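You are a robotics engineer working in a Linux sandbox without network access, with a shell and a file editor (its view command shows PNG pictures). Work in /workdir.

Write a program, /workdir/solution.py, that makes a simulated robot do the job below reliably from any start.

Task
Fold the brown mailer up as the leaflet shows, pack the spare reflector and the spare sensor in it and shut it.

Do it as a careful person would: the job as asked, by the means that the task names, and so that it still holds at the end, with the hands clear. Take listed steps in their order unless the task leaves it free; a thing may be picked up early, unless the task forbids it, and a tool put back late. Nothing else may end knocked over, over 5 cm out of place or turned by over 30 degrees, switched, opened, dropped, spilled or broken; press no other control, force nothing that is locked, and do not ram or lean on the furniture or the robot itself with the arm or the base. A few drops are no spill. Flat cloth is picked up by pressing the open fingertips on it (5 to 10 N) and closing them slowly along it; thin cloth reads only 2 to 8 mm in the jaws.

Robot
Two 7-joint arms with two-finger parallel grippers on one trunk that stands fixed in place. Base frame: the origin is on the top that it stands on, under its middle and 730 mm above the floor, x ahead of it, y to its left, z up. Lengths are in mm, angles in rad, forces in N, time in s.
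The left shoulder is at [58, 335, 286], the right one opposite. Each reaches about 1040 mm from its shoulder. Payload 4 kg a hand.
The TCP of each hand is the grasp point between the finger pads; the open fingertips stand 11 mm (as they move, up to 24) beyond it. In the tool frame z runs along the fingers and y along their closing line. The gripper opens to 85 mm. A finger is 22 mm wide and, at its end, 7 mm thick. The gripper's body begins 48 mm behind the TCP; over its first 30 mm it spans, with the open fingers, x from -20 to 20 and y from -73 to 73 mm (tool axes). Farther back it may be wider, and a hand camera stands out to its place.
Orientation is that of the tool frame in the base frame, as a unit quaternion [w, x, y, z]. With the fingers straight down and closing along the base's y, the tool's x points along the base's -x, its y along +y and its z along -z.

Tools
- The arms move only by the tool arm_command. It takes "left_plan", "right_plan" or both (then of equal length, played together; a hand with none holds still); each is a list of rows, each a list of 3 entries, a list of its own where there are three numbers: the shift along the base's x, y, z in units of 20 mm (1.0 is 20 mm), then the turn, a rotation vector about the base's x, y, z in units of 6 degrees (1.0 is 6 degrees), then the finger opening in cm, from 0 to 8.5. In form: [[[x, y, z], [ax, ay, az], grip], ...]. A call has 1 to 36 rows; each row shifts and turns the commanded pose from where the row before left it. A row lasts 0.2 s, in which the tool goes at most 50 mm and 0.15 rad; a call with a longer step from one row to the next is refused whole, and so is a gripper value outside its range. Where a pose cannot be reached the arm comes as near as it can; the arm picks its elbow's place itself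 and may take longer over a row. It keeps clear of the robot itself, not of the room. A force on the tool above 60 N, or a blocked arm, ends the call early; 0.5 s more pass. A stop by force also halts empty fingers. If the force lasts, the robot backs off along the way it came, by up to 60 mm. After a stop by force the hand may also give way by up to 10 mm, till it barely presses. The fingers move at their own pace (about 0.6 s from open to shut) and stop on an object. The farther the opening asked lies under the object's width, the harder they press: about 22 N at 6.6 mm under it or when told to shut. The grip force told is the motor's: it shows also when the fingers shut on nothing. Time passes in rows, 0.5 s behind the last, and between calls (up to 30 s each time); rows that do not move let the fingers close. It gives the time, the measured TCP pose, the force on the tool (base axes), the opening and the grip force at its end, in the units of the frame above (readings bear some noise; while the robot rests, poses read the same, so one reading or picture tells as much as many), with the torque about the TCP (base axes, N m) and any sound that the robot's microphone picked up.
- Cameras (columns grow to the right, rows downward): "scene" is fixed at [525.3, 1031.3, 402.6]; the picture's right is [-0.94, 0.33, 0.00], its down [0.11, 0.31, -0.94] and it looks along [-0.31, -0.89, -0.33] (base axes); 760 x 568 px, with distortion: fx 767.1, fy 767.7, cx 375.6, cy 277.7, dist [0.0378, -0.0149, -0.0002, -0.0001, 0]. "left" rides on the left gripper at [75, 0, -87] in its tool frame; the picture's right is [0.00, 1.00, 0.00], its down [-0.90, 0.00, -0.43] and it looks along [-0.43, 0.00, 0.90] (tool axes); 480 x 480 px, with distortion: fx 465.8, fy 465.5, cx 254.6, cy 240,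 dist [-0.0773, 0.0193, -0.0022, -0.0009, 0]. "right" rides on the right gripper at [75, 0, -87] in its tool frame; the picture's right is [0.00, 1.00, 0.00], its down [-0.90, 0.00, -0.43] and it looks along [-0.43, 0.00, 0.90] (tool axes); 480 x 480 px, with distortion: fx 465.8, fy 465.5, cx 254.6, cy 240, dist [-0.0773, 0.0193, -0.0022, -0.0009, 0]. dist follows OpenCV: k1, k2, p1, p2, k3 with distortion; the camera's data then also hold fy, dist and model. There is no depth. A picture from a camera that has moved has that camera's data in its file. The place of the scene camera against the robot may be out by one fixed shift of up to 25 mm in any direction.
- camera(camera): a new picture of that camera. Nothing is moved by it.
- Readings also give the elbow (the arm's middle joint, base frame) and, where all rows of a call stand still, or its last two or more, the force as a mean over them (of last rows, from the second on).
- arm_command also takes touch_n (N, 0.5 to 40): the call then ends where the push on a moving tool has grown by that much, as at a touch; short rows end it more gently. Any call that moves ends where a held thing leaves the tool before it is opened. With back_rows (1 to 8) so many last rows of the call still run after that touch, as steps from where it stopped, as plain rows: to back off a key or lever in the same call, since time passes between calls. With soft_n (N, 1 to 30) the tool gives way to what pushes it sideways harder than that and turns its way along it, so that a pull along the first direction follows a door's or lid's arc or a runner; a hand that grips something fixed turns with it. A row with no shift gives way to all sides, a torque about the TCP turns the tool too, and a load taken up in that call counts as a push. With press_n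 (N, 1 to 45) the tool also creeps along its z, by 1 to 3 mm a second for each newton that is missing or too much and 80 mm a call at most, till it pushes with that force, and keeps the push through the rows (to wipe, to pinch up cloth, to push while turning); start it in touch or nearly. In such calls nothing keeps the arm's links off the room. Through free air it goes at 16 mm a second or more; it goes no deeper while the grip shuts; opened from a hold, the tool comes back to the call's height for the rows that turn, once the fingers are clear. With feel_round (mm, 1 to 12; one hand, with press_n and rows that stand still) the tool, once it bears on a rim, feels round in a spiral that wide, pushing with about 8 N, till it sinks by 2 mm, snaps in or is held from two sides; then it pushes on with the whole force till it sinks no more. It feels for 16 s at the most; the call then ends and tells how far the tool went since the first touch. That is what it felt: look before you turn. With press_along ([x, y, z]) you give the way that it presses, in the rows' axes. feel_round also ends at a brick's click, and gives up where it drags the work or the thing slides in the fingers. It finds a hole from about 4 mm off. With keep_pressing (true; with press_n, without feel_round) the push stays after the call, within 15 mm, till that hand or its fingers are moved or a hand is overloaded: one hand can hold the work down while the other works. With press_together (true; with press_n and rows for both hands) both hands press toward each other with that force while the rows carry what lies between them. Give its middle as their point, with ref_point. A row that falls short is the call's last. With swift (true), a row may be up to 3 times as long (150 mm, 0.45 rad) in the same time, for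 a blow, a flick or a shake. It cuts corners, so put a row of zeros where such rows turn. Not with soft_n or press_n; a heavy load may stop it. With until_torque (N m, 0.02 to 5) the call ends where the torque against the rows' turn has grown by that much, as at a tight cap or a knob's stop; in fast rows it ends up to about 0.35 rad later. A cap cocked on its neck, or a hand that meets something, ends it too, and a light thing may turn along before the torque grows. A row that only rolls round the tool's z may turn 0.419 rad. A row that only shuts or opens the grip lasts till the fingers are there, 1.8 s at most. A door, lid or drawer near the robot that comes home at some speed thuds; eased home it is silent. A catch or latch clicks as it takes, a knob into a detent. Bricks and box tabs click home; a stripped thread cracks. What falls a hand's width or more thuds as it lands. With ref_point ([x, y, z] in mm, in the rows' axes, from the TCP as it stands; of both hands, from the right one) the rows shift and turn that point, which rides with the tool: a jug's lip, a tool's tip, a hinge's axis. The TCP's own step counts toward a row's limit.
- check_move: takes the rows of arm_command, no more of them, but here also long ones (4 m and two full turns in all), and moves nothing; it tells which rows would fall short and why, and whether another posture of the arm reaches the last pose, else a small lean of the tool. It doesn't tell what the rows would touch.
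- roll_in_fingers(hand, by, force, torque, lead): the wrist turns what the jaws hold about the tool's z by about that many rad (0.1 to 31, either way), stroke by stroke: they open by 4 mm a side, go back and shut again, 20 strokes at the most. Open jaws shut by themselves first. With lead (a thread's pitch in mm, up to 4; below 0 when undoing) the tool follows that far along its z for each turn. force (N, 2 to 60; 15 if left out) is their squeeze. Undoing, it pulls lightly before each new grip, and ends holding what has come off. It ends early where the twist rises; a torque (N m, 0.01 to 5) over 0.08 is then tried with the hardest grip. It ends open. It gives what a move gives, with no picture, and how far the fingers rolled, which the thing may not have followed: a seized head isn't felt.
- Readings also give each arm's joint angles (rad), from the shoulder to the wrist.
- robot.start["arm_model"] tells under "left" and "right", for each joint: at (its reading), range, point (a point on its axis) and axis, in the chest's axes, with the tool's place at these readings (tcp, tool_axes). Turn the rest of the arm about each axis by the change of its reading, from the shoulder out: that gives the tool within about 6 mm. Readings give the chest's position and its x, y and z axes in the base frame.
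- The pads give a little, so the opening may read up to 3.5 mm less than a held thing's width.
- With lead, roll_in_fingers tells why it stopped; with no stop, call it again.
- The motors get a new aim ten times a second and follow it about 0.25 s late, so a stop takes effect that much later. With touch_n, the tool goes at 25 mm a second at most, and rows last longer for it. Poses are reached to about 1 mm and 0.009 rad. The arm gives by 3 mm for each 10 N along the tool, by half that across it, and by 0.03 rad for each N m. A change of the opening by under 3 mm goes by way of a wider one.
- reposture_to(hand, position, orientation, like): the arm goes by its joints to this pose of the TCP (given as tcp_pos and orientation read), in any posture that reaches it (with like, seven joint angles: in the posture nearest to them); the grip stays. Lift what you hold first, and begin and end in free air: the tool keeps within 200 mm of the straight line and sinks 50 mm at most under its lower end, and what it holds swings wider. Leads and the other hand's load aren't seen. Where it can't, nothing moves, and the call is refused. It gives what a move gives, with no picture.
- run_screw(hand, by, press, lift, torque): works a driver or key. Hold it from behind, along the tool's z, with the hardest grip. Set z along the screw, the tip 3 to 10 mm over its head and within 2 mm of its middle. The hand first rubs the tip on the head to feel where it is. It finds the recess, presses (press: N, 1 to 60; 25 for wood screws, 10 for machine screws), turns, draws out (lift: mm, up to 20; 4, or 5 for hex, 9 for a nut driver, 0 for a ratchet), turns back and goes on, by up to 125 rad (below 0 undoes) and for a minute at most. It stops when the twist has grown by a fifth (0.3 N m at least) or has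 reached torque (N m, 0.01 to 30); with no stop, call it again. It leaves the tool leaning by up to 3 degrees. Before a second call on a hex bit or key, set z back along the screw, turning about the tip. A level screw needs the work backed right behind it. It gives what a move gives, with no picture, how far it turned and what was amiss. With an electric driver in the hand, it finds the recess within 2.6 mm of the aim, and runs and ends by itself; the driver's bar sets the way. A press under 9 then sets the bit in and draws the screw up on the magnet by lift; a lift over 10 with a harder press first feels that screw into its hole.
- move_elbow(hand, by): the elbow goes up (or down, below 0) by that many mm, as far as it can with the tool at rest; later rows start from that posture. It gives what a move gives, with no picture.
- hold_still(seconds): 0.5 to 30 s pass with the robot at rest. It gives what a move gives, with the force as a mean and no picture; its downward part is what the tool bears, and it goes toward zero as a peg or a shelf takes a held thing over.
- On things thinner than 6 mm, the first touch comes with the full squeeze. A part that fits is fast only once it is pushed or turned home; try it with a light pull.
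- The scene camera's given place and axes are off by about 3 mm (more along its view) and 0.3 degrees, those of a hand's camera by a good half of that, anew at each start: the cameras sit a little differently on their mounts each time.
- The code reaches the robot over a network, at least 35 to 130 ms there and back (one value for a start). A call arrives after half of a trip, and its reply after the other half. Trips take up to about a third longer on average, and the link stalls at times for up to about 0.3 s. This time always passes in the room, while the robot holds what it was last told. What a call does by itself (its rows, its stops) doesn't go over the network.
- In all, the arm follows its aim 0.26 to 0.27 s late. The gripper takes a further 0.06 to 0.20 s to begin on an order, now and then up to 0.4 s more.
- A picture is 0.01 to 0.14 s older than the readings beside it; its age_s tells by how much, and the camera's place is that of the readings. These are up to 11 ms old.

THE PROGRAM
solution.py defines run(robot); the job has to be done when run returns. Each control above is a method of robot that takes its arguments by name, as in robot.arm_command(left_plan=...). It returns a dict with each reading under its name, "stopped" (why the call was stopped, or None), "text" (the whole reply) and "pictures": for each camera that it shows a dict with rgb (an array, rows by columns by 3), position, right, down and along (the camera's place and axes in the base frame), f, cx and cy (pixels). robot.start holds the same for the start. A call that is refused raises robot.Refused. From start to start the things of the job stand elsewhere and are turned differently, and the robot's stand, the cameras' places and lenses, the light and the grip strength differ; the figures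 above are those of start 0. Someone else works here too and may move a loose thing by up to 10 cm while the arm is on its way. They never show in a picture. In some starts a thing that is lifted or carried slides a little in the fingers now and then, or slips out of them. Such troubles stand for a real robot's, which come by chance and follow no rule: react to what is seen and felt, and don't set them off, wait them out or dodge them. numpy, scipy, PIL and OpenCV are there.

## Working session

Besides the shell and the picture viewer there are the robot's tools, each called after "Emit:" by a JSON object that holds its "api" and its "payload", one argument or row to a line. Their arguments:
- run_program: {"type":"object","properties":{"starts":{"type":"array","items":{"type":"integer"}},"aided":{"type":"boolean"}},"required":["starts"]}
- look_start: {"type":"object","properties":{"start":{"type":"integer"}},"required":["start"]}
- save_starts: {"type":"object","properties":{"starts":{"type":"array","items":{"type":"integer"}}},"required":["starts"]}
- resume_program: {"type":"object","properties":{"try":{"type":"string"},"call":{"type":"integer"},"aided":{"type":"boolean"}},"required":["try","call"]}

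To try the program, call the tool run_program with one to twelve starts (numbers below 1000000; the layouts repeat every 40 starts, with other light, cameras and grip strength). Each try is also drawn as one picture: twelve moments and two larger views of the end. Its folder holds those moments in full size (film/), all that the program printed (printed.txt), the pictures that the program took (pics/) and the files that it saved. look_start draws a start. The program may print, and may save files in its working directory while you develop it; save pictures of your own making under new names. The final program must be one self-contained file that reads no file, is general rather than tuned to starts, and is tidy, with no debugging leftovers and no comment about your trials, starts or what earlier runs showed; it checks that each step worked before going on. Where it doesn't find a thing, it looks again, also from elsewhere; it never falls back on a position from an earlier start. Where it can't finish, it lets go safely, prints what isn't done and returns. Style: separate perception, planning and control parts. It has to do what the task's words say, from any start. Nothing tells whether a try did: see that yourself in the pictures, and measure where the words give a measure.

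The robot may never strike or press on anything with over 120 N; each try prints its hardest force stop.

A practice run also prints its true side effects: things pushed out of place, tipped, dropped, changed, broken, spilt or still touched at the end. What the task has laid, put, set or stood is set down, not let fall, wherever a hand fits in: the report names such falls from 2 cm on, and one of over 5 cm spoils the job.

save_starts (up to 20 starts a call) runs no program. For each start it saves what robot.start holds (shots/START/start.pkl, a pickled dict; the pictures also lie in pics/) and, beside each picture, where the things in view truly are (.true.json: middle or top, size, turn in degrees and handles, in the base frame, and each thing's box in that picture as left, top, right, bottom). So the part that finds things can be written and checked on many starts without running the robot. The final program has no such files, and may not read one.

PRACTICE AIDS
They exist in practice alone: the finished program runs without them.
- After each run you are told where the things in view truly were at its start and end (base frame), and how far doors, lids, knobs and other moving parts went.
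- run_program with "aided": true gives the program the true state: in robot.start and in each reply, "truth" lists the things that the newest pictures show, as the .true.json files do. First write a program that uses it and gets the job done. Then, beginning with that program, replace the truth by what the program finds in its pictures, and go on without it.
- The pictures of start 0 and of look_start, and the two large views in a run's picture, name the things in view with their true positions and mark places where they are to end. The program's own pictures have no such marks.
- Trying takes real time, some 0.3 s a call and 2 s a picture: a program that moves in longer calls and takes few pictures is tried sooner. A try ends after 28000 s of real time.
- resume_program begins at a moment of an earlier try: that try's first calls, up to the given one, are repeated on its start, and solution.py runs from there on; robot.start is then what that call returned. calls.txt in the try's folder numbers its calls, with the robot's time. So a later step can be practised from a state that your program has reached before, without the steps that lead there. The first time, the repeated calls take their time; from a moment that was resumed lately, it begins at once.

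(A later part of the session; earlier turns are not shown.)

```bash
cd /workdir && sed -n 18,78p src/c_plan.py; cat src/c_control.py src/b_items.py
```

```text
def free_route(hand, start, goal, height=0, wound=0.0):
    """Waypoints up, over at that height or above, and down to goal. They turn the way that the last joint,
    wound as far as given, allows, and keep within the arm's reach."""
    (p0, r0, _), (p1, r1, opening) = start, goal
    height = max(p0[2], p1[2], height)
    (az0, lean0), (az1, lean1) = tool_angles(r0), tool_angles(r1)
    out0, out1 = (bearing(wrist_from_shoulder(hand, p, r)) for p, r in ((p0, r0), (p1, r1)))
    twist = wrap(az1 - out1) - (wound + wrap(az0 - out0 - wound)) + out1 - out0
    path = []
    for k in np.linspace(0, 1, int(max(abs(twist) / 33, np.linalg.norm((p1 - p0)[:2]) / 130)) + 2):
        point, rotation = vec(*(p0 + k * (p1 - p0))[:2], height), turn(lean0 + k * (lean1 - lean0)) @ tool(az0 + k * twist)
        path.append(eased(hand, (point, rotation, opening if k else start[2])))
    return path + [goal]


def within_reach(hand, waypoint):
    wrist = wrist_from_shoulder(hand, *waypoint[:2])
    twist = wrap(tool_angles(waypoint[1])[0] - bearing(wrist))
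    return NEAREST - 1 <= np.linalg.norm(wrist) <= FARTHEST and abs(twist) <= 150 and abs(bearing(wrist)) < 125


def frame_in_reach(hand, mailer, place, frames):
    """The first of the tool frames in which the hand reaches that place on the mailer, else the last."""
    for frame in frames:
        if within_reach(hand, tips_on(mailer.point(*place), mailer.tool(*frame), OPEN)):
            break
    return frame


def hand_balls(waypoint):
    """Balls (x, y, z, radius) that cover the fingers, the gripper, its camera and the wrist."""
    position, rotation, opening = waypoint
    balls = [(0, k * y, z, radius) for k in (1, -1) for y, z, radius in
             ((opening / 2 + 4, 8, 11), (opening / 2 + 8, -16, 13), (opening / 2 + 18, -42, 15), (58, -75, 15))]
    balls += [(0, 0, -z, 44) for z in range(110, 340, 45)]
    balls += [(82, 0, -97, 22), (58, 28, -152, 28), (58, -28, -152, 28), (-40, 0, -100, 20)]
    balls = np.array(balls, float)
    balls[:, :3] = balls[:, :3] @ rotation.T + position
    return balls


def gap(balls, others):
    distances = np.linalg.norm(balls[:, None, :3] - others[:, :3], axis=2)
    return (distances - balls[:, None, 3] - others[:, 3]).min()


def robot_balls():
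    """Balls that cover the two arms' columns and the mast between them."""
    balls = [(x, y, z, 48 if z < 220 else 68) for x, y, _ in SHOULDER.values() for z in range(10, 320, 30)]
    balls += [(0, 0, 20, 52), (25, 0, 70, 40)] + [(-0.125 * z, 0, z, 32) for z in range(70, 700, 35)]
    return np.array(balls, float)


class Site:
    """The free bench, the fixed things round it, and where on it the mailer lies at each stage of the job:
    while flat, while the lid is rising, for packing and the wings, for the tuck flap, and for shutting.
    On a walled bench a wall stands ahead, with the leaflet's easel before it on the left."""

    def __init__(self, bench, walled):
        self.bench, self.fixed = bench, robot_balls()

# ------------------------------------------------------------------------------------------
# Control
# ------------------------------------------------------------------------------------------


class StepFailed(Exception):
    """A step did not come out as it should."""


class DeadEnd(Exception):
    """Trying the step again will not help."""


class Arms:
    """Takes the hands through waypoints (position, rotation, opening); None keeps an entry as it is."""

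    ROWS = 36
    CRUISE = 150
    HOME = [0.79, 0.2, 1.03, 1.65, -0.17, 1.39, 0.0]

    def __init__(self, robot):
        self.robot = robot
        self.reply = robot.start
        self.aim = {hand: self.pose(hand) for hand in HANDS}
        self.grip = {hand: float(np.clip(self.opening(hand), 0, OPEN)) for hand in HANDS}
        self.homes = {hand: [360, SIDE[hand] * 250, 330] for hand in HANDS}
        self.clicks = 0
        dbg_note(robot.start)  #DBG

    def pose(self, hand):
        w, x, y, z = self.reply[hand + "_orientation"]
        return vec(*self.reply[hand + "_tcp_pos"]), Rotation.from_quat([x, y, z, w]).as_matrix()

    def force(self, hand):
        return vec(*self.reply[hand + "_contact_force"])

    def opening(self, hand):
        return self.reply[hand + "_opening"]

    def swing(self, hand):  #DBG
        outward = heading(bearing(wrist_from_shoulder(hand, *self.pose(hand))) + SIDE[hand] * 90)  #DBG
        return (self.reply[hand + "_elbow"] - SHOULDER[hand]) @ outward  #DBG

    def elbow_sticks_out(self, hand, goal):
        """Whether the elbow stands outward of the wrist, and would come outward of the shoulder at goal."""
        now, then = (bearing(wrist_from_shoulder(hand, *pose[:2])) for pose in (self.here(hand), goal))
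        elbow = self.reply[hand + "_elbow"] - SHOULDER[hand]
        return SIDE[hand] * (turn(UP, -now) @ elbow)[1] > 20 and SIDE[hand] * (turn(UP, then - now) @ elbow)[1] > 0

    def here(self, hand):
        return (*self.aim[hand], self.grip[hand])

    def picture(self, camera):
        reply = self.robot.camera(camera=camera)
        dbg_note(reply, camera)  #DBG
        return reply["pictures"][camera]

    def _rows(self, paths, speed, spin):
        """Rows for each hand, the waypoint that each row leads to, and the waypoints filled in."""
        rows, filled, owner = {hand: [] for hand in paths}, {hand: [] for hand in paths}, []
        for i in range(max(map(len, paths.values()))):
            steps = {}
            for hand, path in paths.items():
                last = filled[hand][-1] if i else self.here(hand)
                new = [old if entry is None else entry for entry, old in zip(path[min(i, len(path) - 1)], last)]
                filled[hand].append(new)
                steps[hand] = new[0] - last[0], turn_vector(new[1] @ last[1].T), new[2]
            count = int(max(1, *(np.ceil(max(np.linalg.norm(shift) / speed, np.linalg.norm(twist) / spin))
                                 for shift, twist, _ in steps.values())))
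            for hand, (shift, twist, opening) in steps.items():
                rows[hand] += [[(shift / count / 20).tolist(), (twist / count / 6).tolist(), opening / 10]] * count
            owner += [i] * count
        return rows, owner, filled

    def move(self, paths, speed=45, spin=8, carrying=False, make_way=True, **options):
        """Plays the paths together, at speed mm and spin degrees a row. Tells whether they ran to their end.
        It goes on where card has left the fingers, and once where the arms are in each other's way."""
        rows, owner, filled = self._rows(paths, speed, spin)
        for first in range(0, len(owner), self.ROWS):
            plans = {hand + "_plan": rows[hand][first:first + self.ROWS] for hand in paths}
            self.reply = self.robot.arm_command(**plans, **options)
            self.clicks += sum(line.count("click") for line in self.reply["text"].split("\n") if "heard" in line)
            stopped, short = self.reply["stopped"], "out of reach" in self.reply["text"]
            dbg_note(self.reply)  #DBG
            if stopped or short:
                break
        dbg_move(self, filled)  #DBG
        for hand in paths:
            self.aim[hand] = self.pose(hand) if stopped or short else tuple(filled[hand][-1][:2])
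            self.grip[hand] = filled[hand][-1][2]
        released = not carrying and re.search(r"row (\d+).*left the tool", stopped or "")
        crowded = make_way and not stopped and re.search(r"row (\d+): the arm would meet the other", self.reply["text"])
        if crowded:
            self.raise_elbows()
        if released or crowded:
            rest = owner[min(first + int((released or crowded)[1]), len(owner)) - 1]
            return self.move({hand: filled[hand][rest:] for hand in paths}, speed, spin, carrying,
                             make_way and not crowded, **options)
        return not stopped and not short

    def raise_elbows(self):
        for hand in HANDS:
            with suppress(self.robot.Refused):
                self.reply = self.robot.move_elbow(hand=hand, by=300)
                dbg_note(self.reply); dbg("ELBOW", hand, "sw%.0f" % self.swing(hand))  #DBG

    def follow(self, hand, path, speed=45, spin=8, **options):
        return self.move({hand: path}, speed, spin, **options)

    def feel(self, hand, shift, force, speed=5):
        """Goes straight on by shift, or till the tool meets that force. Returns how far it went."""
        (position, rotation), length = self.aim[hand], np.linalg.norm(shift)
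        if self.follow(hand, [(position + shift, None, None)], speed, carrying=True, touch_n=force):
            return length
        gone = (self.pose(hand)[0] - position) @ shift / length
        if "row's line" in (self.reply["stopped"] or ""):
            self.aim[hand] = position + gone * shift / length, rotation
        return gone

    def trouble(self):
        return self.reply["stopped"] or "out of reach"

    def route(self, hand, goal, height=CRUISE):
        wound = -SIDE[hand] * np.degrees(self.reply[hand + "_joint angles"][6])
        return free_route(hand, self.here(hand), goal, height, wound)

    def routes(self, goals, height=CRUISE):
        """Routes of equal length for these hands, so that they come down together."""
        paths = {hand: self.route(hand, goal, height) for hand, goal in goals.items()}
        length = max(map(len, paths.values()))
        for path in paths.values():
            path[-1:-1] = [path[-2]] * (length - len(path))
        return paths

    def travel(self, goals, height=CRUISE):
        """Goes through free air to a waypoint for each hand, and comes to rest there. What the readings then
        show of a lasting offset is taken into the aim."""
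        def go():
            return self.move({hand: path + path[-1:] * 3 for hand, path in self.routes(goals, height).items()}, spin=8.4)

        for hand, goal in goals.items():
            if self.elbow_sticks_out(hand, goal):
                self.go_home(hand)
        if not go():
            for hand in [hand for hand in goals if f"{hand} hand out of reach" in self.reply["text"]]:
                self.go_home(hand)
            if self.reply["stopped"] or not go():
                raise StepFailed(f"a hand did not get to its place ({self.trouble()})")
        for hand in goals:
            self.aim[hand] = 0.7 * self.aim[hand][0] + 0.3 * self.pose(hand)[0], self.aim[hand][1]

    def go_home(self, hand):
        """Brings the arm by its joints, high over the bench, into a plain posture with the elbow tucked in."""
        position, rotation, opening = self.here(hand)
        lifted = eased(hand, (vec(*position[:2], max(position[2], 330)), rotation, opening))
        if not self.follow(hand, [lifted]) and self.reply["stopped"]:
            raise StepFailed(f"the {hand} hand cannot rise ({self.trouble()})")
        inward = -SIDE[hand] * np.radians(bearing(self.homes[hand] - SHOULDER[hand]))
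        with suppress(self.robot.Refused):
            self.reply = self.robot.reposture_to(hand=hand, position=self.homes[hand], orientation=[0, 1, 0, 0],
                                                 like=[float(self.HOME[0] + inward), *self.HOME[1:]])
            dbg_note(self.reply); dbg("REPOSTURE", hand, self.pose(hand)[0], "sw%.0f" % self.swing(hand), self.reply["stopped"])  #DBG
            self.aim[hand] = self.pose(hand)

    def draw_in(self):
        """Draws hands that stand far out in along their own arms, where nothing can be in the way."""
        for hand in HANDS:
            position, rotation, _ = self.here(hand)
            if SIDE[hand] * position[1] > 400:
                near = SHOULDER[hand] * (1, 1, 0) + 230 * heading(bearing(position - SHOULDER[hand])) + 400 * UP
                self.follow(hand, [(near, rotation, None)], 35)

    def reaches(self, paths):
        """Asks the robot whether the hands can go along these paths together."""
        rows, _, _ = self._rows(paths, 1000, 90)
        try:
            reply = self.robot.check_move(**{hand + "_plan": rows[hand] for hand in paths})
        except self.robot.Refused:
            return False
        NCALL[0] += 1; dbg("check", *paths, reply["text"][:200])  #DBG
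        return "short" not in reply["text"]

def item_colour(view, name):
    """The pixels that have this item's colour."""
    if name == "reflector":
        return (view.warmth > 0.2) & (view.greenness < -0.12)
    bench = np.median(view.warmth[view.blue]) if view.blue.any() else -0.2
    return (view.warmth < bench - 0.25) & (view.rgb[..., 2] > 30) & (view.greenness < 0.12)


def fit_outline(view, item, reach, yaws):
    """The item's pose, within reach mm and at one of yaws, whose top has the sharpest four edges in the view."""
    half, best = int(reach + item.length / 2) + 3, (-1, None)
    a, b = np.meshgrid(np.arange(-half, half + 1), np.arange(-half, half + 1))
    span = np.arange(half - reach, half + reach + 1)
    for yaw in yaws:
        along, across = heading(yaw), heading(yaw + 90)
        points = item.centre + item.height * UP + a[..., None] * along + b[..., None] * across
        patch = np.log(view.sample(view.rgb, view.project(points)) + 20)
        ends = cv2.blur(cv2.Sobel(patch, -1, 1, 0, scale=0.25), (1, item.width - 8))
        sides = cv2.blur(cv2.Sobel(patch, -1, 0, 1, scale=0.25), (item.length - 8, 1))
        ends, sides = (np.tanh(np.linalg.norm(edges, axis=2) / 0.5) for edges in (ends, sides))
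        score = np.prod([ends[np.ix_(span, span + k * (item.length // 2))]
                         * sides[np.ix_(span + k * (item.width // 2), span)] for k in (1, -1)], 0) ** 0.25
        row, column = np.unravel_index(score.argmax(), score.shape)
        if score[row, column] > best[0]:
            centre = item.centre + (column - reach) * along + (row - reach) * across
            best = score[row, column], Item(item.name, centre, yaw)
    return best


def judge_item(view, item):
    """The share of the item that has its colour, and of the ground round it that is bench or card."""
    body, inner, outer = (view.fill([np.vstack([item.outline(margin, z) for z in (0, item.height)])]) > 0
                          for margin in (-3, 5, 20))
    colour, ring = item_colour(view, item.name), outer & ~inner
    ground = (view.blue | view.card) & ~colour
    return colour[body].sum() / max(body.sum(), 1), ground[ring].sum() / max(ring.sum(), 1)


def search_item(views, name, bench):
    """The item, if one of the views shows it on the bench or in the mailer, and how surely."""
    near_bench = cv2.dilate(bench.astype(np.uint8), np.ones((17, 17))) > 0
    best = None, 0.27
    for view in views:
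        colour = near_bench & (view.on_plane(item_colour(view, name), BENCH, Item.SIZES[name][2]) > 0.3)
        colour = cv2.morphologyEx(colour.astype(np.uint8), cv2.MORPH_CLOSE, np.ones((3, 3)))
        _, _, stats, middles = cv2.connectedComponentsWithStats(colour)
        for area, middle in zip(stats[1:, cv2.CC_STAT_AREA] * BENCH.cell ** 2, middles[1:]):
            guess = Item(name, BENCH.corner + BENCH.cell * middle, 0)
            if not 500 < area < 9000 or judge_item(view, guess)[1] < 0.35:
                continue
            _, item = fit_outline(view, guess, 26, range(0, 180, 5))
            sharpness, item = fit_outline(view, item, 3, item.yaw + np.arange(-4, 5))
            coloured, clear = judge_item(view, item)
            score = sharpness * min(1, 0.3 + 2 * coloured) * clear * unit(view.position - item.centre)[2] ** 0.5
            DBG_FIT.append((name, views.index(view), item.centre[:2], item.yaw, *np.round([sharpness, coloured, clear, score], 2)))  #DBG
            if score > best[1]:
                best = item, score
    return best


class Eyes:
    """The hand cameras, with what the blank has taught of their mounts and colour casts."""

    def __init__(self, arms):
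        self.arms = arms
        self.mounts = {hand: np.zeros(6) for hand in HANDS}
        self.gains = {hand: np.ones(3) for hand in HANDS}

    def view(self, hand):
        return View(hand, self.arms.picture(hand), self.arms.opening(hand), self.mounts[hand], self.gains[hand])

    def calibrate(self, views, mailer):
        """Learns from views of the flat blank from several sides, and returns the blank's exact place."""
        for hand in HANDS:
            own = [view for view in views if view.camera == hand]
            self.gains[hand] = self.gains[hand] * card_gain(own, mailer)
            for view in own:
                view.set_gain(self.gains[hand])
        spread = {"x": 10, "y": 10, "yaw": 3}
        mailer = refine_mailer(views, mailer, spread, (15, 8, 5))
        return refine_mailer(views, mailer, spread, (6, 4, 3, 2), self.mounts)
```

```bash
cd /workdir && sed -n 1,350p src/e_job.py
```

```text
# ------------------------------------------------------------------------------------------
# The job
# ------------------------------------------------------------------------------------------

SIDES = (1, -1)
LOOKS = {"front": (150, -85, 250, 0, 16, 0), "above": (140, -120, 390, 0, 10, 0), "side": (175, -75, 190, 55, 9, 12)}
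SURVEY = ((300, 240, -90), (380, 150, 0), (300, 240, 90))


def require(condition, trouble):
    if not condition:
        raise StepFailed(trouble)


def still(rows, opening=None):
    return [(None, None, opening)] * rows


class Worker:
    """What all the steps share: the arms, the eyes, and what is known of the things."""

    def __init__(self, robot):
        self.arms = Arms(robot)
        self.eyes = Eyes(self.arms)
        self.mailer = self.site = self.held = None
        self.items = {}

    def use_site(self, site):
        self.site = site
        for side in SIDES:
            self.arms.homes[HAND[side]][1] = float(site.flank(side, 250))

    def glance(self, sides, doubts=None, shift=0):
        """Brings what is known of the mailer up to date, from where these hands are. doubts gives the folds
        that may have changed, with what is expected of them."""
        views, expected = [self.eyes.view(HAND[side]) for side in sides], self.mailer.changed(doubts or {})
        dbg_track(expected, doubts, shift, len(views), self.eyes)  #DBG
        seen = track_mailer(views, expected, doubts or (), shift)
        if mismatch(views, seen) > 0.02:
            again = track_mailer(views, expected, doubts or (), 110)
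            seen = min((seen, again), key=lambda mailer: mismatch(views, mailer))
        seen = dbg_seen(seen, mismatch(views, seen), doubts)  #DBG
        self.mailer = seen
        require(mismatch(views, seen) < 0.2, "the mailer does not look as it should")

    def look_pose(self, side, where="front"):
        """A place for looking at the mailer: over a front corner, from higher up, or from the side."""
        u, v, z, azimuth, forward, outward = LOOKS[where]
        frame = self.mailer
        if frame.faces_robot():
            x, y, _ = frame.point(0, 110, 0)
            frame = Mailer({"x": x, "y": y, "yaw": 90})
        pose = frame.point(side * u, v, z), frame.tool(side * azimuth, forward, side * outward), OPEN
        return eased(HAND[side], self.site.off_wall(pose))

    def look(self, sides, doubts=None, shift=0, where="front"):
        self.arms.travel({HAND[side]: self.look_pose(side, where) for side in sides})
        self.glance(sides, doubts, shift)

    def follow(self, hand, path, speed=45, **options):
        require(self.arms.follow(hand, path, speed, **options), f"the {hand} hand was stopped ({self.arms.trouble()})")

    def both(self, path_of, speed=45, **options):
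        done = self.arms.move({HAND[side]: path_of(side) for side in SIDES}, speed, **options)
        require(done, f"the hands were stopped ({self.arms.trouble()})")

    def pin(self, hand, place, frame, force=28):
        """Presses the blank on the bench with the open fingers."""
        point, rotation = self.mailer.point(*place), self.mailer.tool(*frame)
        self.arms.travel({hand: tips_on(point + 8 * UP, rotation, OPEN)})
        self.follow(hand, [tips_on(point - 11 * UP, rotation, OPEN)], 5)
        pressure = self.arms.force(hand)[2]
        require(pressure > 5, "the pinning hand does not bear on the blank")
        if pressure < force - 4:
            self.follow(hand, [tips_on(point - min(26, 1 + 10 * force / pressure) * UP, rotation, OPEN)], 4)

    def require_pinch(self, hand, what, thickness=CARD):
        require(abs(self.arms.opening(hand) - thickness) < 2 + thickness / 6, f"the {hand} hand missed the {what}")

    def let_go(self, hand, opening=40):
        pose = with_grip(self.arms.here(hand), opening)
        self.arms.follow(hand, [pose] * 3 + [shifted(drawn_back(pose, 45), 15 * UP)])

    def hands_off(self):
        """Sets down what is carried, lets go and lifts both hands clear."""
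        if self.held:
            hand, self.held = self.held.hand, None
            self.arms.feel(hand, -self.arms.here(hand)[0][2] * UP, 4)
            self.let_go(hand, min(OPEN, self.arms.opening(hand) + 12))
        for hand in HANDS:
            if 1.5 < self.arms.opening(hand) < 14:
                self.let_go(hand, 30)
            position, rotation, _ = self.arms.here(hand)
            if position[2] < 200:
                self.arms.follow(hand, [(vec(*position[:2], 200), rotation, None)], 25)

    def attempt(self, step, arguments, folds, tries=4):
        """Does a step. After a failure it takes the hands off, looks at these folds and begins the step anew."""
        for number in range(tries):
            try:
                if number:
                    self.hands_off()
                if number and folds:
                    self.look(SIDES, {name: self.mailer[name] for name in folds}, 40, "above")
                return step(*arguments)
            except (StepFailed, self.arms.robot.Refused) as trouble:
                print(f"{step.__name__.replace('_', ' ')}: {trouble}")
                dbg("FAILED", step.__name__, trouble)  #DBG
        raise DeadEnd(f"{tries} attempts failed")


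class Surveyor(Worker):
    """Finds the things."""

    def views_from(self, places, height=400):
        """A view from each hand at its (x, y, azimuth)."""
        self.arms.travel({hand: eased(hand, (vec(x, y, height), tool(azimuth), OPEN))
                          for hand, (x, y, azimuth) in places.items()})
        return [self.eyes.view(hand) for hand in places]

    def overview(self):
        return [view for x, y, azimuth in SURVEY
                for view in self.views_from({HAND[side]: (x, side * y, side * azimuth) for side in SIDES})]

    def survey(self):
        self.arms.draw_in()
        views = self.overview()
        mailer, share = search_blank(views)
        require(share > 0.4, "the flat mailer is not to be seen")
        self.mailer = self.eyes.calibrate(views, mailer)
        dbg_seen(self.mailer, mismatch(views, self.mailer), None); dbg(self.eyes.mounts, self.eyes.gains)  #DBG
        require(mismatch(views, self.mailer) < 0.1, "the views of the flat mailer do not agree")
        if self.mailer.faces_robot():
            views += self.views_from({HAND[side]: (380, side * 150, -side * 150) for side in SIDES})
        bench = bench_map(views, self.mailer)
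        self.use_site(Site(bench, self.mailer.faces_robot() and far_edge(bench)[:, 0].max() > 540))
        dbg("SITE", self.site.wall, {k: (round(p["x"]), round(p["y"])) for k, p in self.site.places.items()})  #DBG
        for name in Item.SIZES:
            self.find(name, views)

    def find(self, name, views=()):
        """Finds an item: in these views, else from above its last place, else all over the bench."""
        item, sure = search_item(views, name, self.site.bench)
        guess = item or self.items.get(name)
        if sure < 0.5 and guess:
            side = 1 if guess.centre[1] > 0 else -1
            self.stand_by(HAND[-side])
            for ahead, azimuth in ((80, 0), (20, -side * 50)):
                x, y = max(guess.centre[0] + ahead, 310), guess.centre[1] - side * 50
                closer = self.views_from({HAND[side]: (x, y, azimuth)}, 330)
                item, sure = max((item, sure), search_item(closer, name, self.site.bench), key=lambda found: found[1])
                if sure >= 0.5:
                    break
        if item is None:
            wide = self.views_from({HAND[side]: (330, side * 320, -side * 35) for side in SIDES})
            item, sure = search_item(wide + self.overview(), name, self.site.bench)
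        require(item, f"the {name} is not to be seen")
        dbg_item(item, sure)  #DBG
        self.items[name] = item

    def stand_by(self, hand):
        place = vec(350, self.site.flank(SIDE[hand], 320), 300)
        if np.linalg.norm(self.arms.here(hand)[0] - place) > 30:
            self.arms.travel({hand: (place, tool(0), None)})


class Packer(Surveyor):
    """Moves the two items."""

    def obstacles(self, name):
        return self.site.obstacles(self.mailer, [item for other, item in self.items.items() if other != name])

    def plan_packing(self, item, mailer, side):
        """A hold by the near hand in which the item can go straight into the mailer, and the way there."""
        obstacles = self.site.obstacles(mailer)
        for grasp in plan_grasps(item, obstacles, self.site.bench, range(10, 37, 4)):
            if grasp.skew == grasp.offset == grasp.aside == 0 and SIDE[grasp.hand] * (item.centre[1] - mailer["y"]) > 0:
                way = way_to_slot(grasp, mailer, side)
                if way_is_free(grasp.hand, way, obstacles):
                    yield grasp, way

    def plan_parking(self, item, stations):
        """A hold in which the item can go to a free spot beside the work place, and the way there."""
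        ground = self.site.bench & (BENCH.fill([other.outline(25) for other in self.items.values() if other.name != item.name]) == 0)
        ground = ground | (BENCH.fill([item.outline(25)]) > 0)
        free = cv2.distanceTransform(ground.astype(np.uint8), cv2.DIST_L2, 5) * BENCH.cell
        free, obstacles = np.minimum(free, work_area(stations)), self.obstacles(item.name)
        spots = {hand: plan_spots(item, free, self.site, SIDE[hand])[:40] for hand in HANDS}
        for grasp in plan_grasps(item, obstacles, self.site.bench, range(-18, 55, 6))[:80]:
            for spot in spots[grasp.hand]:
                way = way_to_spot(grasp, spot)
                if way_is_free(grasp.hand, way, obstacles):
                    yield grasp, way
                    break

    def approach(self, name, plans):
        """Brings a hand over the item by the first plan that the robot can carry out, and looks closely."""
        item = self.items[name]
        for grasp, way in islice(plans(item), 40):
            self.stand_by(HAND[-SIDE[grasp.hand]])
            if self.arms.reaches({grasp.hand: self.arms.route(grasp.hand, grasp.hover(), 220) + [grasp.pick()] + way}):
                break
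            dbg("  no:", grasp.hand, grasp.half_turn, grasp.lean, grasp.skew, grasp.offset, grasp.aside, grasp.pick()[0])  #DBG
        else:
            raise StepFailed(f"no hand can take the {name}")
        dbg("grasp", name, grasp.hand, grasp.half_turn, grasp.lean, grasp.skew, grasp.offset, grasp.aside, way[-1][0])  #DBG
        self.arms.travel({grasp.hand: grasp.hover()}, 220)
        if self.arms.elbow_sticks_out(grasp.hand, way[-1]):
            self.arms.go_home(grasp.hand)
            self.arms.travel({grasp.hand: grasp.hover()}, 220)
        view = self.eyes.view(grasp.hand)
        sharpness, seen = fit_outline(view, item, 22, item.yaw + np.arange(-12, 13))
        coloured, _ = judge_item(view, seen)
        dbg_item(seen, sharpness, coloured)  #DBG
        if sharpness < (0.35 if np.linalg.norm(seen.centre - item.centre) < 6 else 0.5) or coloured < 0.1:
            self.arms.follow(grasp.hand, [drawn_back(grasp.hover(), 90)] * 4)
            self.find(name, [view, self.eyes.view(grasp.hand)])
            return None
        self.items[name] = grasp.item = seen
        return grasp, way

    def transfer(self, name, plans):
        """Picks the item up, carries it along the planned way and sets it down."""
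        for _ in range(3):
            ready = self.approach(name, plans)
            if ready:
                break
        require(ready, f"the {name} is not where it was seen")
        grasp, way = ready
        hand, width = grasp.hand, grasp.item.width
        self.follow(hand, [grasp.hover(), drawn_back(grasp.pick(), 36)], 20)
        require(self.arms.feel(hand, 36 * grasp.pick()[1][:, 2], 6) > 33, f"the fingers touched something above the {name}")
        self.follow(hand, still(5, width - 8))
        if abs(self.arms.opening(hand) - width) > 4:
            self.let_go(hand, width + 26)
            raise StepFailed(f"the fingers missed the {name}")
        self.held = grasp
        lifted = shifted(self.arms.here(hand), 35 * UP)
        arrived = self.arms.follow(hand, [lifted] + way[1:] + still(2), 30, spin=6, carrying=True)
        drop = way[-1][0][2] - grasp.pick()[0][2]
        left = drop - self.arms.feel(hand, -(drop + 3) * UP, 3, 4) if arrived else drop
        if self.arms.opening(hand) < width - 5:
            self.held = None
            self.items[name] = Item(name, self.arms.pose(hand)[0], grasp.item.yaw)
            raise StepFailed(f"the {name} slipped out of the fingers")
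        require(left < 12, f"the hand with the {name} was stopped ({self.arms.trouble()})")
        self.held = None
        pose = with_grip(self.arms.here(hand), width + 10)
        self.follow(hand, [pose] * 4 + [shifted(drawn_back(pose, 25), 10 * UP), shifted(drawn_back(pose, 70), 50 * UP)]
                    + still(3), 30)
        azimuth = tool_angles(pose[1])[0]
        self.items[name] = Item(name, pose[0] + 15 * pose[1][:, 2] - grasp.offset * heading(azimuth), azimuth)
        view = self.eyes.view(hand)
        sharpness, seen = fit_outline(view, self.items[name], 20, self.items[name].yaw + np.arange(-10, 11))
        dbg_item(seen, sharpness, *judge_item(view, seen))  #DBG
        require(sharpness > 0.45 and judge_item(view, seen)[0] > 0.1, f"the {name} is not where it was set down")
        self.items[name] = seen

    def with_search(self, name, step):
        """Does step; if it fails, the item is looked for before the next attempt."""
        try:
            step()
        except StepFailed:
            self.hands_off()
            self.find(name)
            raise

    def clear_away(self, name):
        """Moves the item aside if it lies where the mailer is to be folded."""
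        item, site = self.items[name], self.site
        stations = [self.mailer, *turning_stations(self.mailer, site)]
        stations += site.slide(stations[-1], site.places["flat"])
        if room_for(item, work_area(stations)) < 10 or site.flank(-1, 255) < item.centre[1] < site.flank(1, 255):
            self.with_search(name, lambda: self.transfer(name, lambda item: self.plan_parking(item, stations)))

    def is_packed(self, name):
        corners = (self.items[name].outline() - self.mailer.origin) @ self.mailer.frame
        return abs(corners[:, 0]).max() < 92 and abs(corners[:, 1] - 6).max() < 61

    def pack(self, name):
        others = [self.items[other] for other in self.items if other != name and self.is_packed(other)]
        offset = (others[0] if others else self.items[name]).centre - self.mailer.origin
        side = np.sign(offset @ self.mailer.u) * (-1 if others else 1)

        def step():
            if not any(self.plan_packing(self.items[name], self.mailer, side)):
                self.transfer(name, lambda item: self.plan_parking(item, [self.mailer]))
            self.transfer(name, lambda item: self.plan_packing(item, self.mailer, side))
            require(self.is_packed(name), f"the {name} does not lie well inside")

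        if not self.is_packed(name):
            self.with_search(name, step)


class Folder(Surveyor):
    """Folds the blank up into an open box."""

    def raise_edge(self, hand, rotation, crease, length, bite=13):
        """Lifts a flat panel by its edge: first a little by friction, then from below to nearly upright."""
        def at(distance, z):
            return crease.beside(rotation, distance + 7, z)

        self.arms.travel({hand: at(length + 7, 5)}, 130)
        self.follow(hand, [at(length + beyond, -3) for beyond in (7, 7, 3 - bite)], 4)
        self.follow(hand, [at(length * cos(angle) - depth, length * sin(angle) - 3)
                           for angle, depth in ((7, bite), (15, bite), (30, min(bite, 11)), (42, min(bite, 11)))], 4)
        self.follow(hand, [at(length + 3, 22), at(length + 16, 14), at(length + 16, 2)], 12)
        stations = ((10, 8, 12), (20, 8, 12), (32, 8, 14), (45, 6, 17), (57, 3, 20), (68, 0, 20), (80, 0, 20))
        self.follow(hand, [crease.prop(rotation, angle, length, *rest) for angle, *rest in stations], 12)

    def ease_back(self, hand, rotation, crease, length):
        self.follow(hand, [crease.prop(rotation, angle, length + 3) for angle in (68, 55, 40, 20)], 12)

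    def lies_at(self, stage):
        place = self.site.places[stage]
        return np.linalg.norm(self.mailer.origin - place.origin) < 15 and abs(wrap(self.mailer["yaw"] - 90)) < 5

    def pin_and_check(self, side, place, frame):
        """Pins the blank hard with one hand, while the hand of this side looks whether it still lies as it did."""
        self.pin(HAND[-side], place, frame, 42)
        expected = self.mailer
        self.glance([side])
        require(np.linalg.norm(self.mailer.point(*place) - expected.point(*place)) < 20, "the blank has been moved")

    def carry(self, hand, stations):
        """Slides the mailer through the stations by what this hand holds of it."""
        pose = self.arms.here(hand)
        self.arms.follow(hand, [carried(pose, self.mailer, station) for station in stations] + still(2), 9, spin=1.8)
        self.mailer = self.mailer.changed(stations[-1].place())

    def turn_blank(self):
        """Raises a back ear of a blank that faces the robot, and turns the blank round by it."""
        if not self.mailer.faces_robot():
            return
        ear, place = ("back ear", -1), (70, 98, CARD)
        self.arms.travel({"left": self.look_pose(1)})
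        self.pin_and_check(1, place, frame_in_reach("right", self.mailer, place, [(180, 0), (180, -12), (180, -20)]))
        crease, rotation = back_ear_crease(self.mailer, -1), self.mailer.tool(180)
        if self.mailer[ear] < 31:
            self.raise_edge("left", rotation, crease, 62.5, bite=10)
            self.ease_back("left", rotation, crease, 62.5)
        path = [tips_at(crease.at(angle, 32), rotation, opening) for angle, opening in ((42, 76), (62, 44), (78, 20), (90, 0))]
        self.arms.travel({"left": drawn_back(path[0], 55)}, 110)
        self.follow("left", path + still(3), 8)
        self.require_pinch("left", "back ear")
        self.stand_by("right")
        self.carry("left", turning_stations(self.mailer, self.site))
        self.let_go("left", 70)
        self.look(SIDES, {ear: 43}, 15)
```

```bash
cd /workdir && sed -n 350,700p src/e_job.py
```

```text
        self.look(SIDES, {ear: 43}, 15)
        require(not self.mailer.faces_robot(), "the blank has not turned round")

    def fetch_blank(self):
        """Raises the front wall and carries the blank by it to the work place. Returns the side of the hand."""
        for hand in HANDS:
            self.arms.go_home(hand)
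        self.both(lambda side: [shifted(self.arms.here(HAND[side]), -150 * UP)])
        for side, u, lifting, azimuth, place, frame in plan_handles(self.mailer, self.site)[:25]:
            hand, pin = HAND[side], tips_on(self.mailer.point(*place), self.mailer.tool(*frame), OPEN)
            goals = {hand: self.look_pose(side), HAND[-side]: shifted(pin, 150 * UP)}
            paths = self.arms.routes(goals)
            paths[HAND[-side]] += [pin]
            paths[hand] += still(1) + front_lift(self.mailer, u, lifting)[1][2::7]
            if self.arms.reaches(paths):
                break
        else:
            raise StepFailed("the hands cannot get at the front wall")
        dbg("handle", side, u, lifting, azimuth, place, frame)  #DBG
        self.arms.travel(goals)
        self.pin_and_check(side, place, frame)
        if self.mailer["front"] < 31:
            short, long = front_lift(self.mailer, u, lifting)
            self.arms.travel({hand: short[0]}, 130)
            self.follow(hand, short[1:], 4)
            self.follow(hand, long, 8)
            self.ease_back(hand, long[0][1], front_crease(self.mailer, u), 63)
            self.look([side], {"front": 36}, 8)
            require(self.mailer["front"] > 30, "the front wall did not rise")
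        path = front_pinch(self.mailer, u, azimuth)
        self.arms.travel({hand: path[0]})
        self.follow(hand, path[1:] + still(3), 8)
        self.require_pinch(hand, "front wall")
        goal = self.site.places["flat"]
        self.arms.travel({HAND[-side]: (goal.point(-side * 120, 40, 100), goal.tool(180), None)}, 0)
        self.carry(hand, self.site.slide(self.mailer, goal))
        self.require_pinch(hand, "front wall")
        return side

    def fold_front_wall(self):
        """Brings the blank to the work place and creases the front wall so far that it stays upright."""
        side = self.site.lead if self.lies_at("flat") and self.mailer["front"] > 28 else self.fetch_blank()
        hand = HAND[side]
        self.pin(HAND[-side], (-side * 15, 50, CARD), (side * 180, -10))
        pose = with_grip(self.arms.here(hand), 60)
        upright, leaning = self.mailer.tool(-side * 90), self.mailer.tool(-side * 90, 20, side * 5)
        self.follow(hand, [pose] * 3 + [(pose[0] + 35 * UP - 22 * self.mailer.v, turn(self.mailer.u, -8) @ pose[1], None)])
        self.look([side], {"front": 36}, 15)
        require(self.lies_at("flat") and self.mailer["front"] > 25, "the blank has not come to the work place")
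        crease = front_crease(self.mailer, side * 35)
        self.arms.travel({hand: crease.prop(upright, 25, 72)})
        self.follow(hand, [crease.prop(upright, angle, 63) for angle in (40, 55, 68, 80)]
                    + crease.sweep(upright, (95, 110), 48) + crease.sweep(leaning, (125, 140), 52), 8)
        flat = crease.push(leaning, 175, 52)
        self.arms.follow(hand, [crease.push(leaning, 160, 52), flat, shifted(flat, -5.4 * UP)] + still(1), 3)
        self.follow(hand, crease.sweep(leaning, (165, 150, 135, 120, 100, 85), 52)
                    + [tips_on(self.mailer.point(side * 35, -100, 52), upright)], 8)
        self.look(SIDES, {"front": 86, **{("front ear", side): -39 for side in SIDES}})
        require(self.mailer["front"] > 72, "the front wall does not stay up")

    def crease_side(self, side):
        """Turns both ears of a side in, and starts the crease of its inner wall."""
        hand, outward = HAND[side], side * self.mailer.u
        front_ear, back_ear, inner = ("front ear", side), ("back ear", side), ("inner", side)
        self.pin(HAND[-side], (-side * 68, 56, CARD), (-side * 80,))
        self.look([side])
        mailer = self.mailer
        if mailer[front_ear] < 70:
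            crease, rotation = Crease(mailer.point(side * 104.5, -66.5, 32), outward, mailer.v), mailer.tool(0, 10)
            self.arms.travel({hand: crease.push(rotation, -65, 45)})
            self.follow(hand, crease.sweep(rotation, [*range(-40, 161, 20), 175], 45), 10)
            self.follow(hand, crease.sweep(rotation, (160, 140, 120, 100, 80, 65), 45), 10)
        if mailer[back_ear] < 70:
            crease, rotation = back_ear_crease(mailer, side), mailer.tool(0, 25)
            self.raise_edge(hand, rotation, crease, 62.5, bite=10)
            self.follow(hand, crease.sweep(rotation, (95, 110, 125, 140, 155, 166, 175), 46), 8)
            self.follow(hand, crease.sweep(rotation, (160, 140, 120, 100, 85), 46) + [crease.beside(rotation, 36, 46)], 10)
        if mailer[inner] < 22:
            crease = Crease(mailer.point(side * 176, 15, CARD / 2), outward)
            rotation = mailer.tool(*frame_in_reach(hand, mailer, (side * 240, 15, 0), [(0, 0), (0, 12)]))
            self.raise_edge(hand, rotation, crease, 63)
            self.ease_back(hand, rotation, crease, 63)
        self.look(SIDES, {"front": 80, front_ear: 87, back_ear: 89, inner: 31})
        require(min(self.mailer[front_ear], self.mailer[back_ear]) > 70, "an ear does not stay turned in")
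        require(self.mailer[inner] > 22, "the inner wall did not rise")

    @staticmethod
    def ear_pose(mailer, side, angle, hold, lean, sink=0.0, opening=0):
        """The fingers on a back ear, hold = (along the back wall, along the ear), with the wall at angle."""
        crease = Crease(mailer.point(side * 104.5, 66.5, CARD / 2), mailer.v)
        point = crease.at(angle, hold[0]) + hold[1] * crease.along(angle + 90) - sink * UP
        return point, mailer.tool(0, lean), opening

    def pinch_ears(self, sides, angle, hold, lean):
        poses = {HAND[side]: self.ear_pose(self.mailer, side, angle, hold, lean, opening=45) for side in sides}
        self.arms.travel({hand: drawn_back(pose, 45) for hand, pose in poses.items()}, 120)
        require(self.arms.move({hand: [pose] + still(4, 0) for hand, pose in poses.items()}, 15), "an ear is in the way")
        for hand in poses:
            self.require_pinch(hand, "back ear")

    def raise_back_wall(self, side):
        """Raises the back wall by its ears, in strokes between which the hands take a new grip in turn. The blank
        slides forward meanwhile so that the lid clears the mast. The hand of the other side goes on holding."""
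        def slid(angle):
            share = np.interp(angle, (16, 24, 32, 40, 48), (1, 0.95, 0.65, 0.3, 0))
            place = between(self.site.places["flat"], self.site.places["rising"], share).place()
            return self.mailer.changed({**place, "back": angle})

        for hand in HANDS:
            self.arms.go_home(hand)
        for stroke in range(7):
            start = self.mailer["back"]
            end = 90 if start > 48 else start + 31
            hold, lean = (14 + 0.45 * start, 50 - start / 12), start if start < 20 else -3
            self.pinch_ears([side] if stroke else SIDES, start, hold, lean)
            if stroke:
                self.let_go(HAND[-side])
                self.pinch_ears([-side], start, hold, lean)
            self.both(lambda k: [self.ear_pose(slid(angle), k, angle, hold, lean + angle - start, (angle - start) / 15)
                                 for angle in np.linspace(start, end, 7)], 10)
            self.let_go(HAND[side])
            self.mailer = slid(end)
            self.look([side], {"back": end - 2}, 12)
            if self.mailer["back"] > 83:
                return
        raise StepFailed("the back wall is not upright")

    def right_front_wall(self, side):
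        """Pushes the front wall just past upright, so that its ears lie below the wall tops."""
        crease, rotation = front_crease(self.mailer, side * 55), self.mailer.tool(0, 17)
        self.arms.travel({HAND[side]: crease.push(rotation, 62, 50)})
        self.follow(HAND[side], crease.sweep(rotation, (80, 90, 95, 95, 95, 85, 70, 60), 50), 6)

    def bend_wall_over(self, hand, wall):
        """Raises the outer panel, creases the strip on its top and leads the inner panel over the ears."""
        self.arms.travel({hand: wall.under_edge(0, 25, 8)})
        self.follow(hand, [wall.under_edge(*folds) for folds in ((0, 35), (2, 50), (10, 60), (18, 68))]
                    + [wall.on_inner_panel(outer, 10, 62, 36) for outer in (30, 45, 60, 75, 90)], 8)
        self.follow(hand, [wall.on_inner_panel(*state) for state in ((75, 7, 52, 36), (60, 4, 40, 36), (52, 2, 36, 34))], 8)
        self.follow(hand, [wall.on_inner_panel(*state) for state in ((58, 3, 40, 20), (66, 4, 44, 8), (80, 4, 44, 7))], 6)
        over_strip = ((109, 79), (106, 76), (103, 72), (101, 68), (99, 64), (98, 61), (100, 58), (103, 57))
        self.follow(hand, [wall.at(*place) for place in over_strip] + still(2), 2)
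        self.follow(hand, [wall.at(103, 70), wall.at(125, 80), wall.at(160, 80)] + still(2, 50), 8)
        over_ears = ((42, 42, 30), (60, 50, 40), (75, 58, 46), (90, 66, 52))
        self.follow(hand, [wall.on_inner_panel(*folds, 35, 50) for folds in over_ears], 8)

    def seat_wall(self, hand, wall):
        """Closes the fingers low on the rolled wall so that its tabs find their slots, and presses them home.
        Tells whether they clicked."""
        clicks = self.arms.clicks
        for width, z in ((44, 28), (40, 16), (40, 6), (30, 6), (22, 7), (15, 8)):
            self.follow(hand, [wall.astride(z, width)], 4)
        self.follow(hand, [wall.at(104.5, 8, width=9)] * 3, 3)
        self.follow(hand, [wall.at(105, 7, tilt=3, width=9), wall.at(105.5, 7, tilt=6, width=9)] + still(2), 3)
        self.follow(hand, [wall.at(104.5, 7, width=9)] + still(3, 24), 3)
        self.follow(hand, [wall.on_top(10, 78, 24)] + still(3, 0), 20)
        for v in (10, -30, 35):
            self.follow(hand, [wall.on_top(v, 78), wall.on_top(v, 68)], 20)
            self.follow(hand, [wall.on_top(v, 58)] * 3, 2)
            if self.arms.clicks > clicks:
                self.follow(hand, [wall.on_top(v, 51)] * 2, 2)
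            self.follow(hand, [wall.on_top(v, 78)])
            if self.arms.clicks >= clicks + 2:
                break
        return self.arms.clicks > clicks

    def roll_wall(self, side):
        wall = SideWall(self.mailer, side)
        self.bend_wall_over(HAND[side], wall)
        if not self.seat_wall(HAND[side], wall):
            raise DeadEnd("the side wall did not click home")
        self.mailer = self.mailer.changed({(panel, side): 90 for panel in ("outer", "top", "inner")})

    def hold_wall(self, side, v):
        """Holds the box by a finished side wall."""
        pose = with_grip(tips_on(self.mailer.point(side * 104.5, v, 20), self.mailer.tool(0, 15), 9), 40)
        self.arms.travel({HAND[side]: shifted(pose, 60 * UP)})
        self.follow(HAND[side], [pose] + still(4, 0) + [with_grip(shifted(pose, -2.5 * UP), 0)], 20)
        self.require_pinch(HAND[side], "side wall", 9.5)

    def slide_box(self, side, stage):
        """Slides the box by its held side wall to the place for that stage, unless it lies near there."""
        goal = self.site.places[stage]
        if np.linalg.norm(goal.origin - self.mailer.origin) > 25:
            self.stand_by(HAND[-side])
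            self.carry(HAND[side], [goal])

    def release_wall(self, side):
        pose = with_grip(self.arms.here(HAND[side]), 35)
        self.follow(HAND[side], [pose] * 3 + [shifted(pose, 100 * UP)])

    def close_first_side(self, side):
        self.raise_back_wall(side)
        self.right_front_wall(side)
        self.roll_wall(side)

    def close_second_side(self, side):
        self.hold_wall(-side, 25)
        if self.arms.opening(HAND[side]) < 14:
            self.let_go(HAND[side])
        self.mailer = self.mailer.changed({"back": 85, "front": 87})
        self.look([side], shift=10)
        self.roll_wall(side)
        self.slide_box(-side, "wings")
        self.release_wall(-side)
        upright = {("outer", k): 90 for k in SIDES}
        self.look(SIDES, upright)
        require(min(self.mailer[wall] for wall in upright) > 72, "a side wall has sprung open")
        self.mailer = self.mailer.changed(upright)


class Closer(Folder):
    """Shuts the lid. Its angles count from upright toward the front."""

    def lid_crease(self, u=0.0, v=66.5):
        return Crease(self.mailer.point(u, v, 64.5), UP, -self.mailer.v)

    def crease_tuck(self, side):
        """Bends the tuck flap over while the other hand holds the box."""
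        self.look(SIDES, {"lid": 0}, where="above")
        self.hold_wall(-side, -20)
        self.slide_box(-side, "tuck")
        hand, lid = HAND[side], self.lid_crease(side * 55)
        root = self.mailer.outlines()["lid"][1:3].mean(0) - lid.point
        rest = np.degrees(np.arctan2(-root @ self.mailer.v, root[2]))

        def on_flap(angle, flap, radius, opening=0):
            return tips_at(lid.at(angle, 130) + radius * lid.along(flap), self.mailer.tool(side * 90, flap), opening)

        flap = rest + max(self.mailer["tuck"], 4)
        grip = on_flap(rest, flap, 28, 60)
        self.arms.travel({hand: drawn_back(grip, 55)}, 330)
        self.follow(hand, [grip] + [on_flap(rest, flap, 28)] * 4, 20)
        self.require_pinch(hand, "tuck flap")
        bend = ((-8, 15), (-14, 35), (-22, 55), (-28, 70), (-32, 80), (-32, 80))
        self.follow(hand, [on_flap(*angles, 28) for angles in bend if angles[1] > flap], 10, spin=5.7)
        self.require_pinch(hand, "tuck flap")
        self.follow(hand, [on_flap(*angles, 28) for angles in ((-10, 68), (14, 68), (6, 60))]
                    + [on_flap(6, 60, 28, 40)] * 3 + [on_flap(6, 60, 85, 40)], 15, spin=5.7)
        self.arms.travel({hand: (self.mailer.point(side * 230, -80, 300), self.mailer.tool(side * 60), None)})
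        self.slide_box(-side, "wings")
        self.release_wall(-side)
        self.look(SIDES, {"lid": 2, "tuck": 53}, where="above")
        require(self.mailer["tuck"] > 28, "the tuck flap does not stay bent")

    def wing_pose(self, side, angle, fold, opening=0):
        """The fingers on a wing that is folded in by fold, with the lid at angle."""
        lid = self.lid_crease(side * 96.5)
        wing = side * self.mailer.u * cos(fold) + lid.along(angle + 90) * sin(fold)
        rotation = tool_frame(-lid.along(angle) * cos(20) - wing * sin(20), wing)
        return tips_at(lid.at(angle, 80) + 42 * wing, rotation, opening)

    def enter_wings(self):
        """Turns both wings in and lowers the lid till they stand between the side walls."""
        self.arms.travel({HAND[side]: drawn_back(self.wing_pose(side, 5, 0, 70), 45) for side in SIDES})
        self.both(lambda side: [self.wing_pose(side, 5, 0, 70)] + [self.wing_pose(side, 5, 0)] * 4, 20)
        for hand in HANDS:
            self.require_pinch(hand, "wing")
        self.both(lambda side: [self.wing_pose(side, 4, fold) for fold in (20, 40, 60, 80, 95, 95)], 12, spin=6.9)
        slide = self.site.places["shut"].origin - self.site.places["wings"].origin
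        if slide.any():
            self.mailer = self.mailer.changed({"x": self.mailer["x"] + slide[0], "y": self.mailer["y"] + slide[1]})
            self.both(lambda side: [self.wing_pose(side, 4, 95)] * 2, 7)
        self.both(lambda side: [self.wing_pose(side, *angles) for angles in ((12, 95), (22, 95), (32, 95))], 8)
        self.both(lambda side: [self.wing_pose(side, angle, 93) for angle in (42, 50, 50)], 8)

    def leave_wing(self, side):
        pose = self.wing_pose(side, 50, 90, 22)
        self.follow(HAND[side], [pose] * 4 + [drawn_back(pose, 42)], 25)
        self.follow(HAND[side], [(self.mailer.point(side * 130, -120, 135), self.mailer.tool(0, 55), 22),
                                 (self.mailer.point(side * 190, -125, 165), self.mailer.tool(0, 45), 0)])

    def shut_lid(self, side):
        """One finger takes the lid over and brings it down while the other steers the tuck flap in."""
        self.enter_wings()
        mailer, steering, pressing = self.mailer, HAND[side], HAND[-side]
        lid, behind, ahead = self.lid_crease(v=69), mailer.tool(180, -10), mailer.tool(0, 22)

        def on_lid(angle, depth=1.5):
            return shifted(lid.push(behind, angle, 24), depth * lid.along(angle + 90))

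        def on_flap(angle, fold, radius):
            return Crease(lid.at(angle, 130), UP, -mailer.v).push(ahead, angle + fold, radius)

        self.leave_wing(-side)
        self.follow(pressing, [(mailer.point(-side * 190, -60, 230), mailer.tool(0), 0)])
        self.arms.travel({pressing: on_lid(50, -12)}, 230)
        self.follow(pressing, [on_lid(50, -3), on_lid(52), on_lid(52)], 5)
        self.leave_wing(side)
        self.follow(steering, [(mailer.point(side * 120, -110, 220), ahead, 0), on_flap(52, 30, 45)])
        for state in ((53, 60, 44), (53, 80, 40), (53, 100, 36), (54, 112, 34)):
            self.follow(steering, [on_flap(*state)] * 2, 6)
        for angle, fold, radius in ((60, 111, 32), (65, 109, 32), (70, 107, 30), (75, 105, 24), (79, 102, 17)):
            self.both(lambda k: [on_flap(angle, fold, radius) if k == side else on_lid(angle + 1)] * 2, 5)
        self.follow(steering, [shifted(self.arms.here(steering), 10 * UP - 25 * mailer.v), (mailer.point(0, -90, 150), ahead, 0)])
        self.follow(pressing, [on_lid(angle) for angle in (84, 88, 92, 92)], 3)
        self.follow(steering, [tips_on(mailer.point(0, -45, z), mailer.tool(0, 10)) for z in (100, 75)])
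        self.follow(steering, [tips_on(mailer.point(0, -45, 58), mailer.tool(0, 10))] * 3, 3)
        self.both(lambda k: [shifted(self.arms.here(HAND[k]), 100 * UP + k * aside * mailer.u) for aside in (0, 130)])
        self.mailer = mailer.changed({"back": 87, "tuck": 85, **{("wing", k): 89 for k in SIDES}})
        self.look(SIDES, {"lid": 95}, 10, "side")
        require(self.mailer["back"] + self.mailer["lid"] > 173, "the lid does not stay shut")


class Job(Packer, Closer):
    """All the steps in their order."""

    def steps(self):
        """What each step is called, the step, its arguments, and the folds that a failed attempt leaves in doubt."""
        def sided(side, *panels):
            return [(panel, side) for panel in panels]

        yield "finding the mailer and the spare parts", self.survey, (), []
        for name in self.items:
            yield "making room", self.clear_away, (name,), ["front"]
        lead = self.site.lead
        yield "turning the blank round", self.turn_blank, (), sided(-1, "back ear")
        yield "the front wall", self.fold_front_wall, (), ["front", *sided(1, "front ear"), *sided(-1, "front ear")]
        for side in SIDES:
            yield "the ears", self.crease_side, (side,), sided(side, "front ear", "back ear", "inner")
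        yield "the first side wall", self.close_first_side, (lead,), ["back", *sided(lead, "outer", "top", "inner")]
        yield "the second side wall", self.close_second_side, (-lead,), sided(-lead, "outer", "top", "inner")
        for name in self.items:
            yield f"packing the {name}", self.pack, (name,), ["lid"]
        yield "the tuck flap", self.crease_tuck, (lead,), ["lid", "tuck"]
        yield "shutting the lid", self.shut_lid, (lead,), ["lid", "tuck", *sided(1, "wing"), *sided(-1, "wing")]


def run(robot):
    job = Job(robot)
    dbg_count = -1  #DBG
    for what, *step in job.steps():
        dbg_count += 1  #DBG
        if dbg_step(job, dbg_count, what): continue  #DBG
        try:
            job.attempt(*step)
        except DeadEnd as trouble:
            print(f"Not done: {what} ({trouble}), and all that comes after it.")
            break
    else:
        print("Done: the mailer is folded, packed and shut.")
    if STOP: return  #DBG
    job.hands_off()
```

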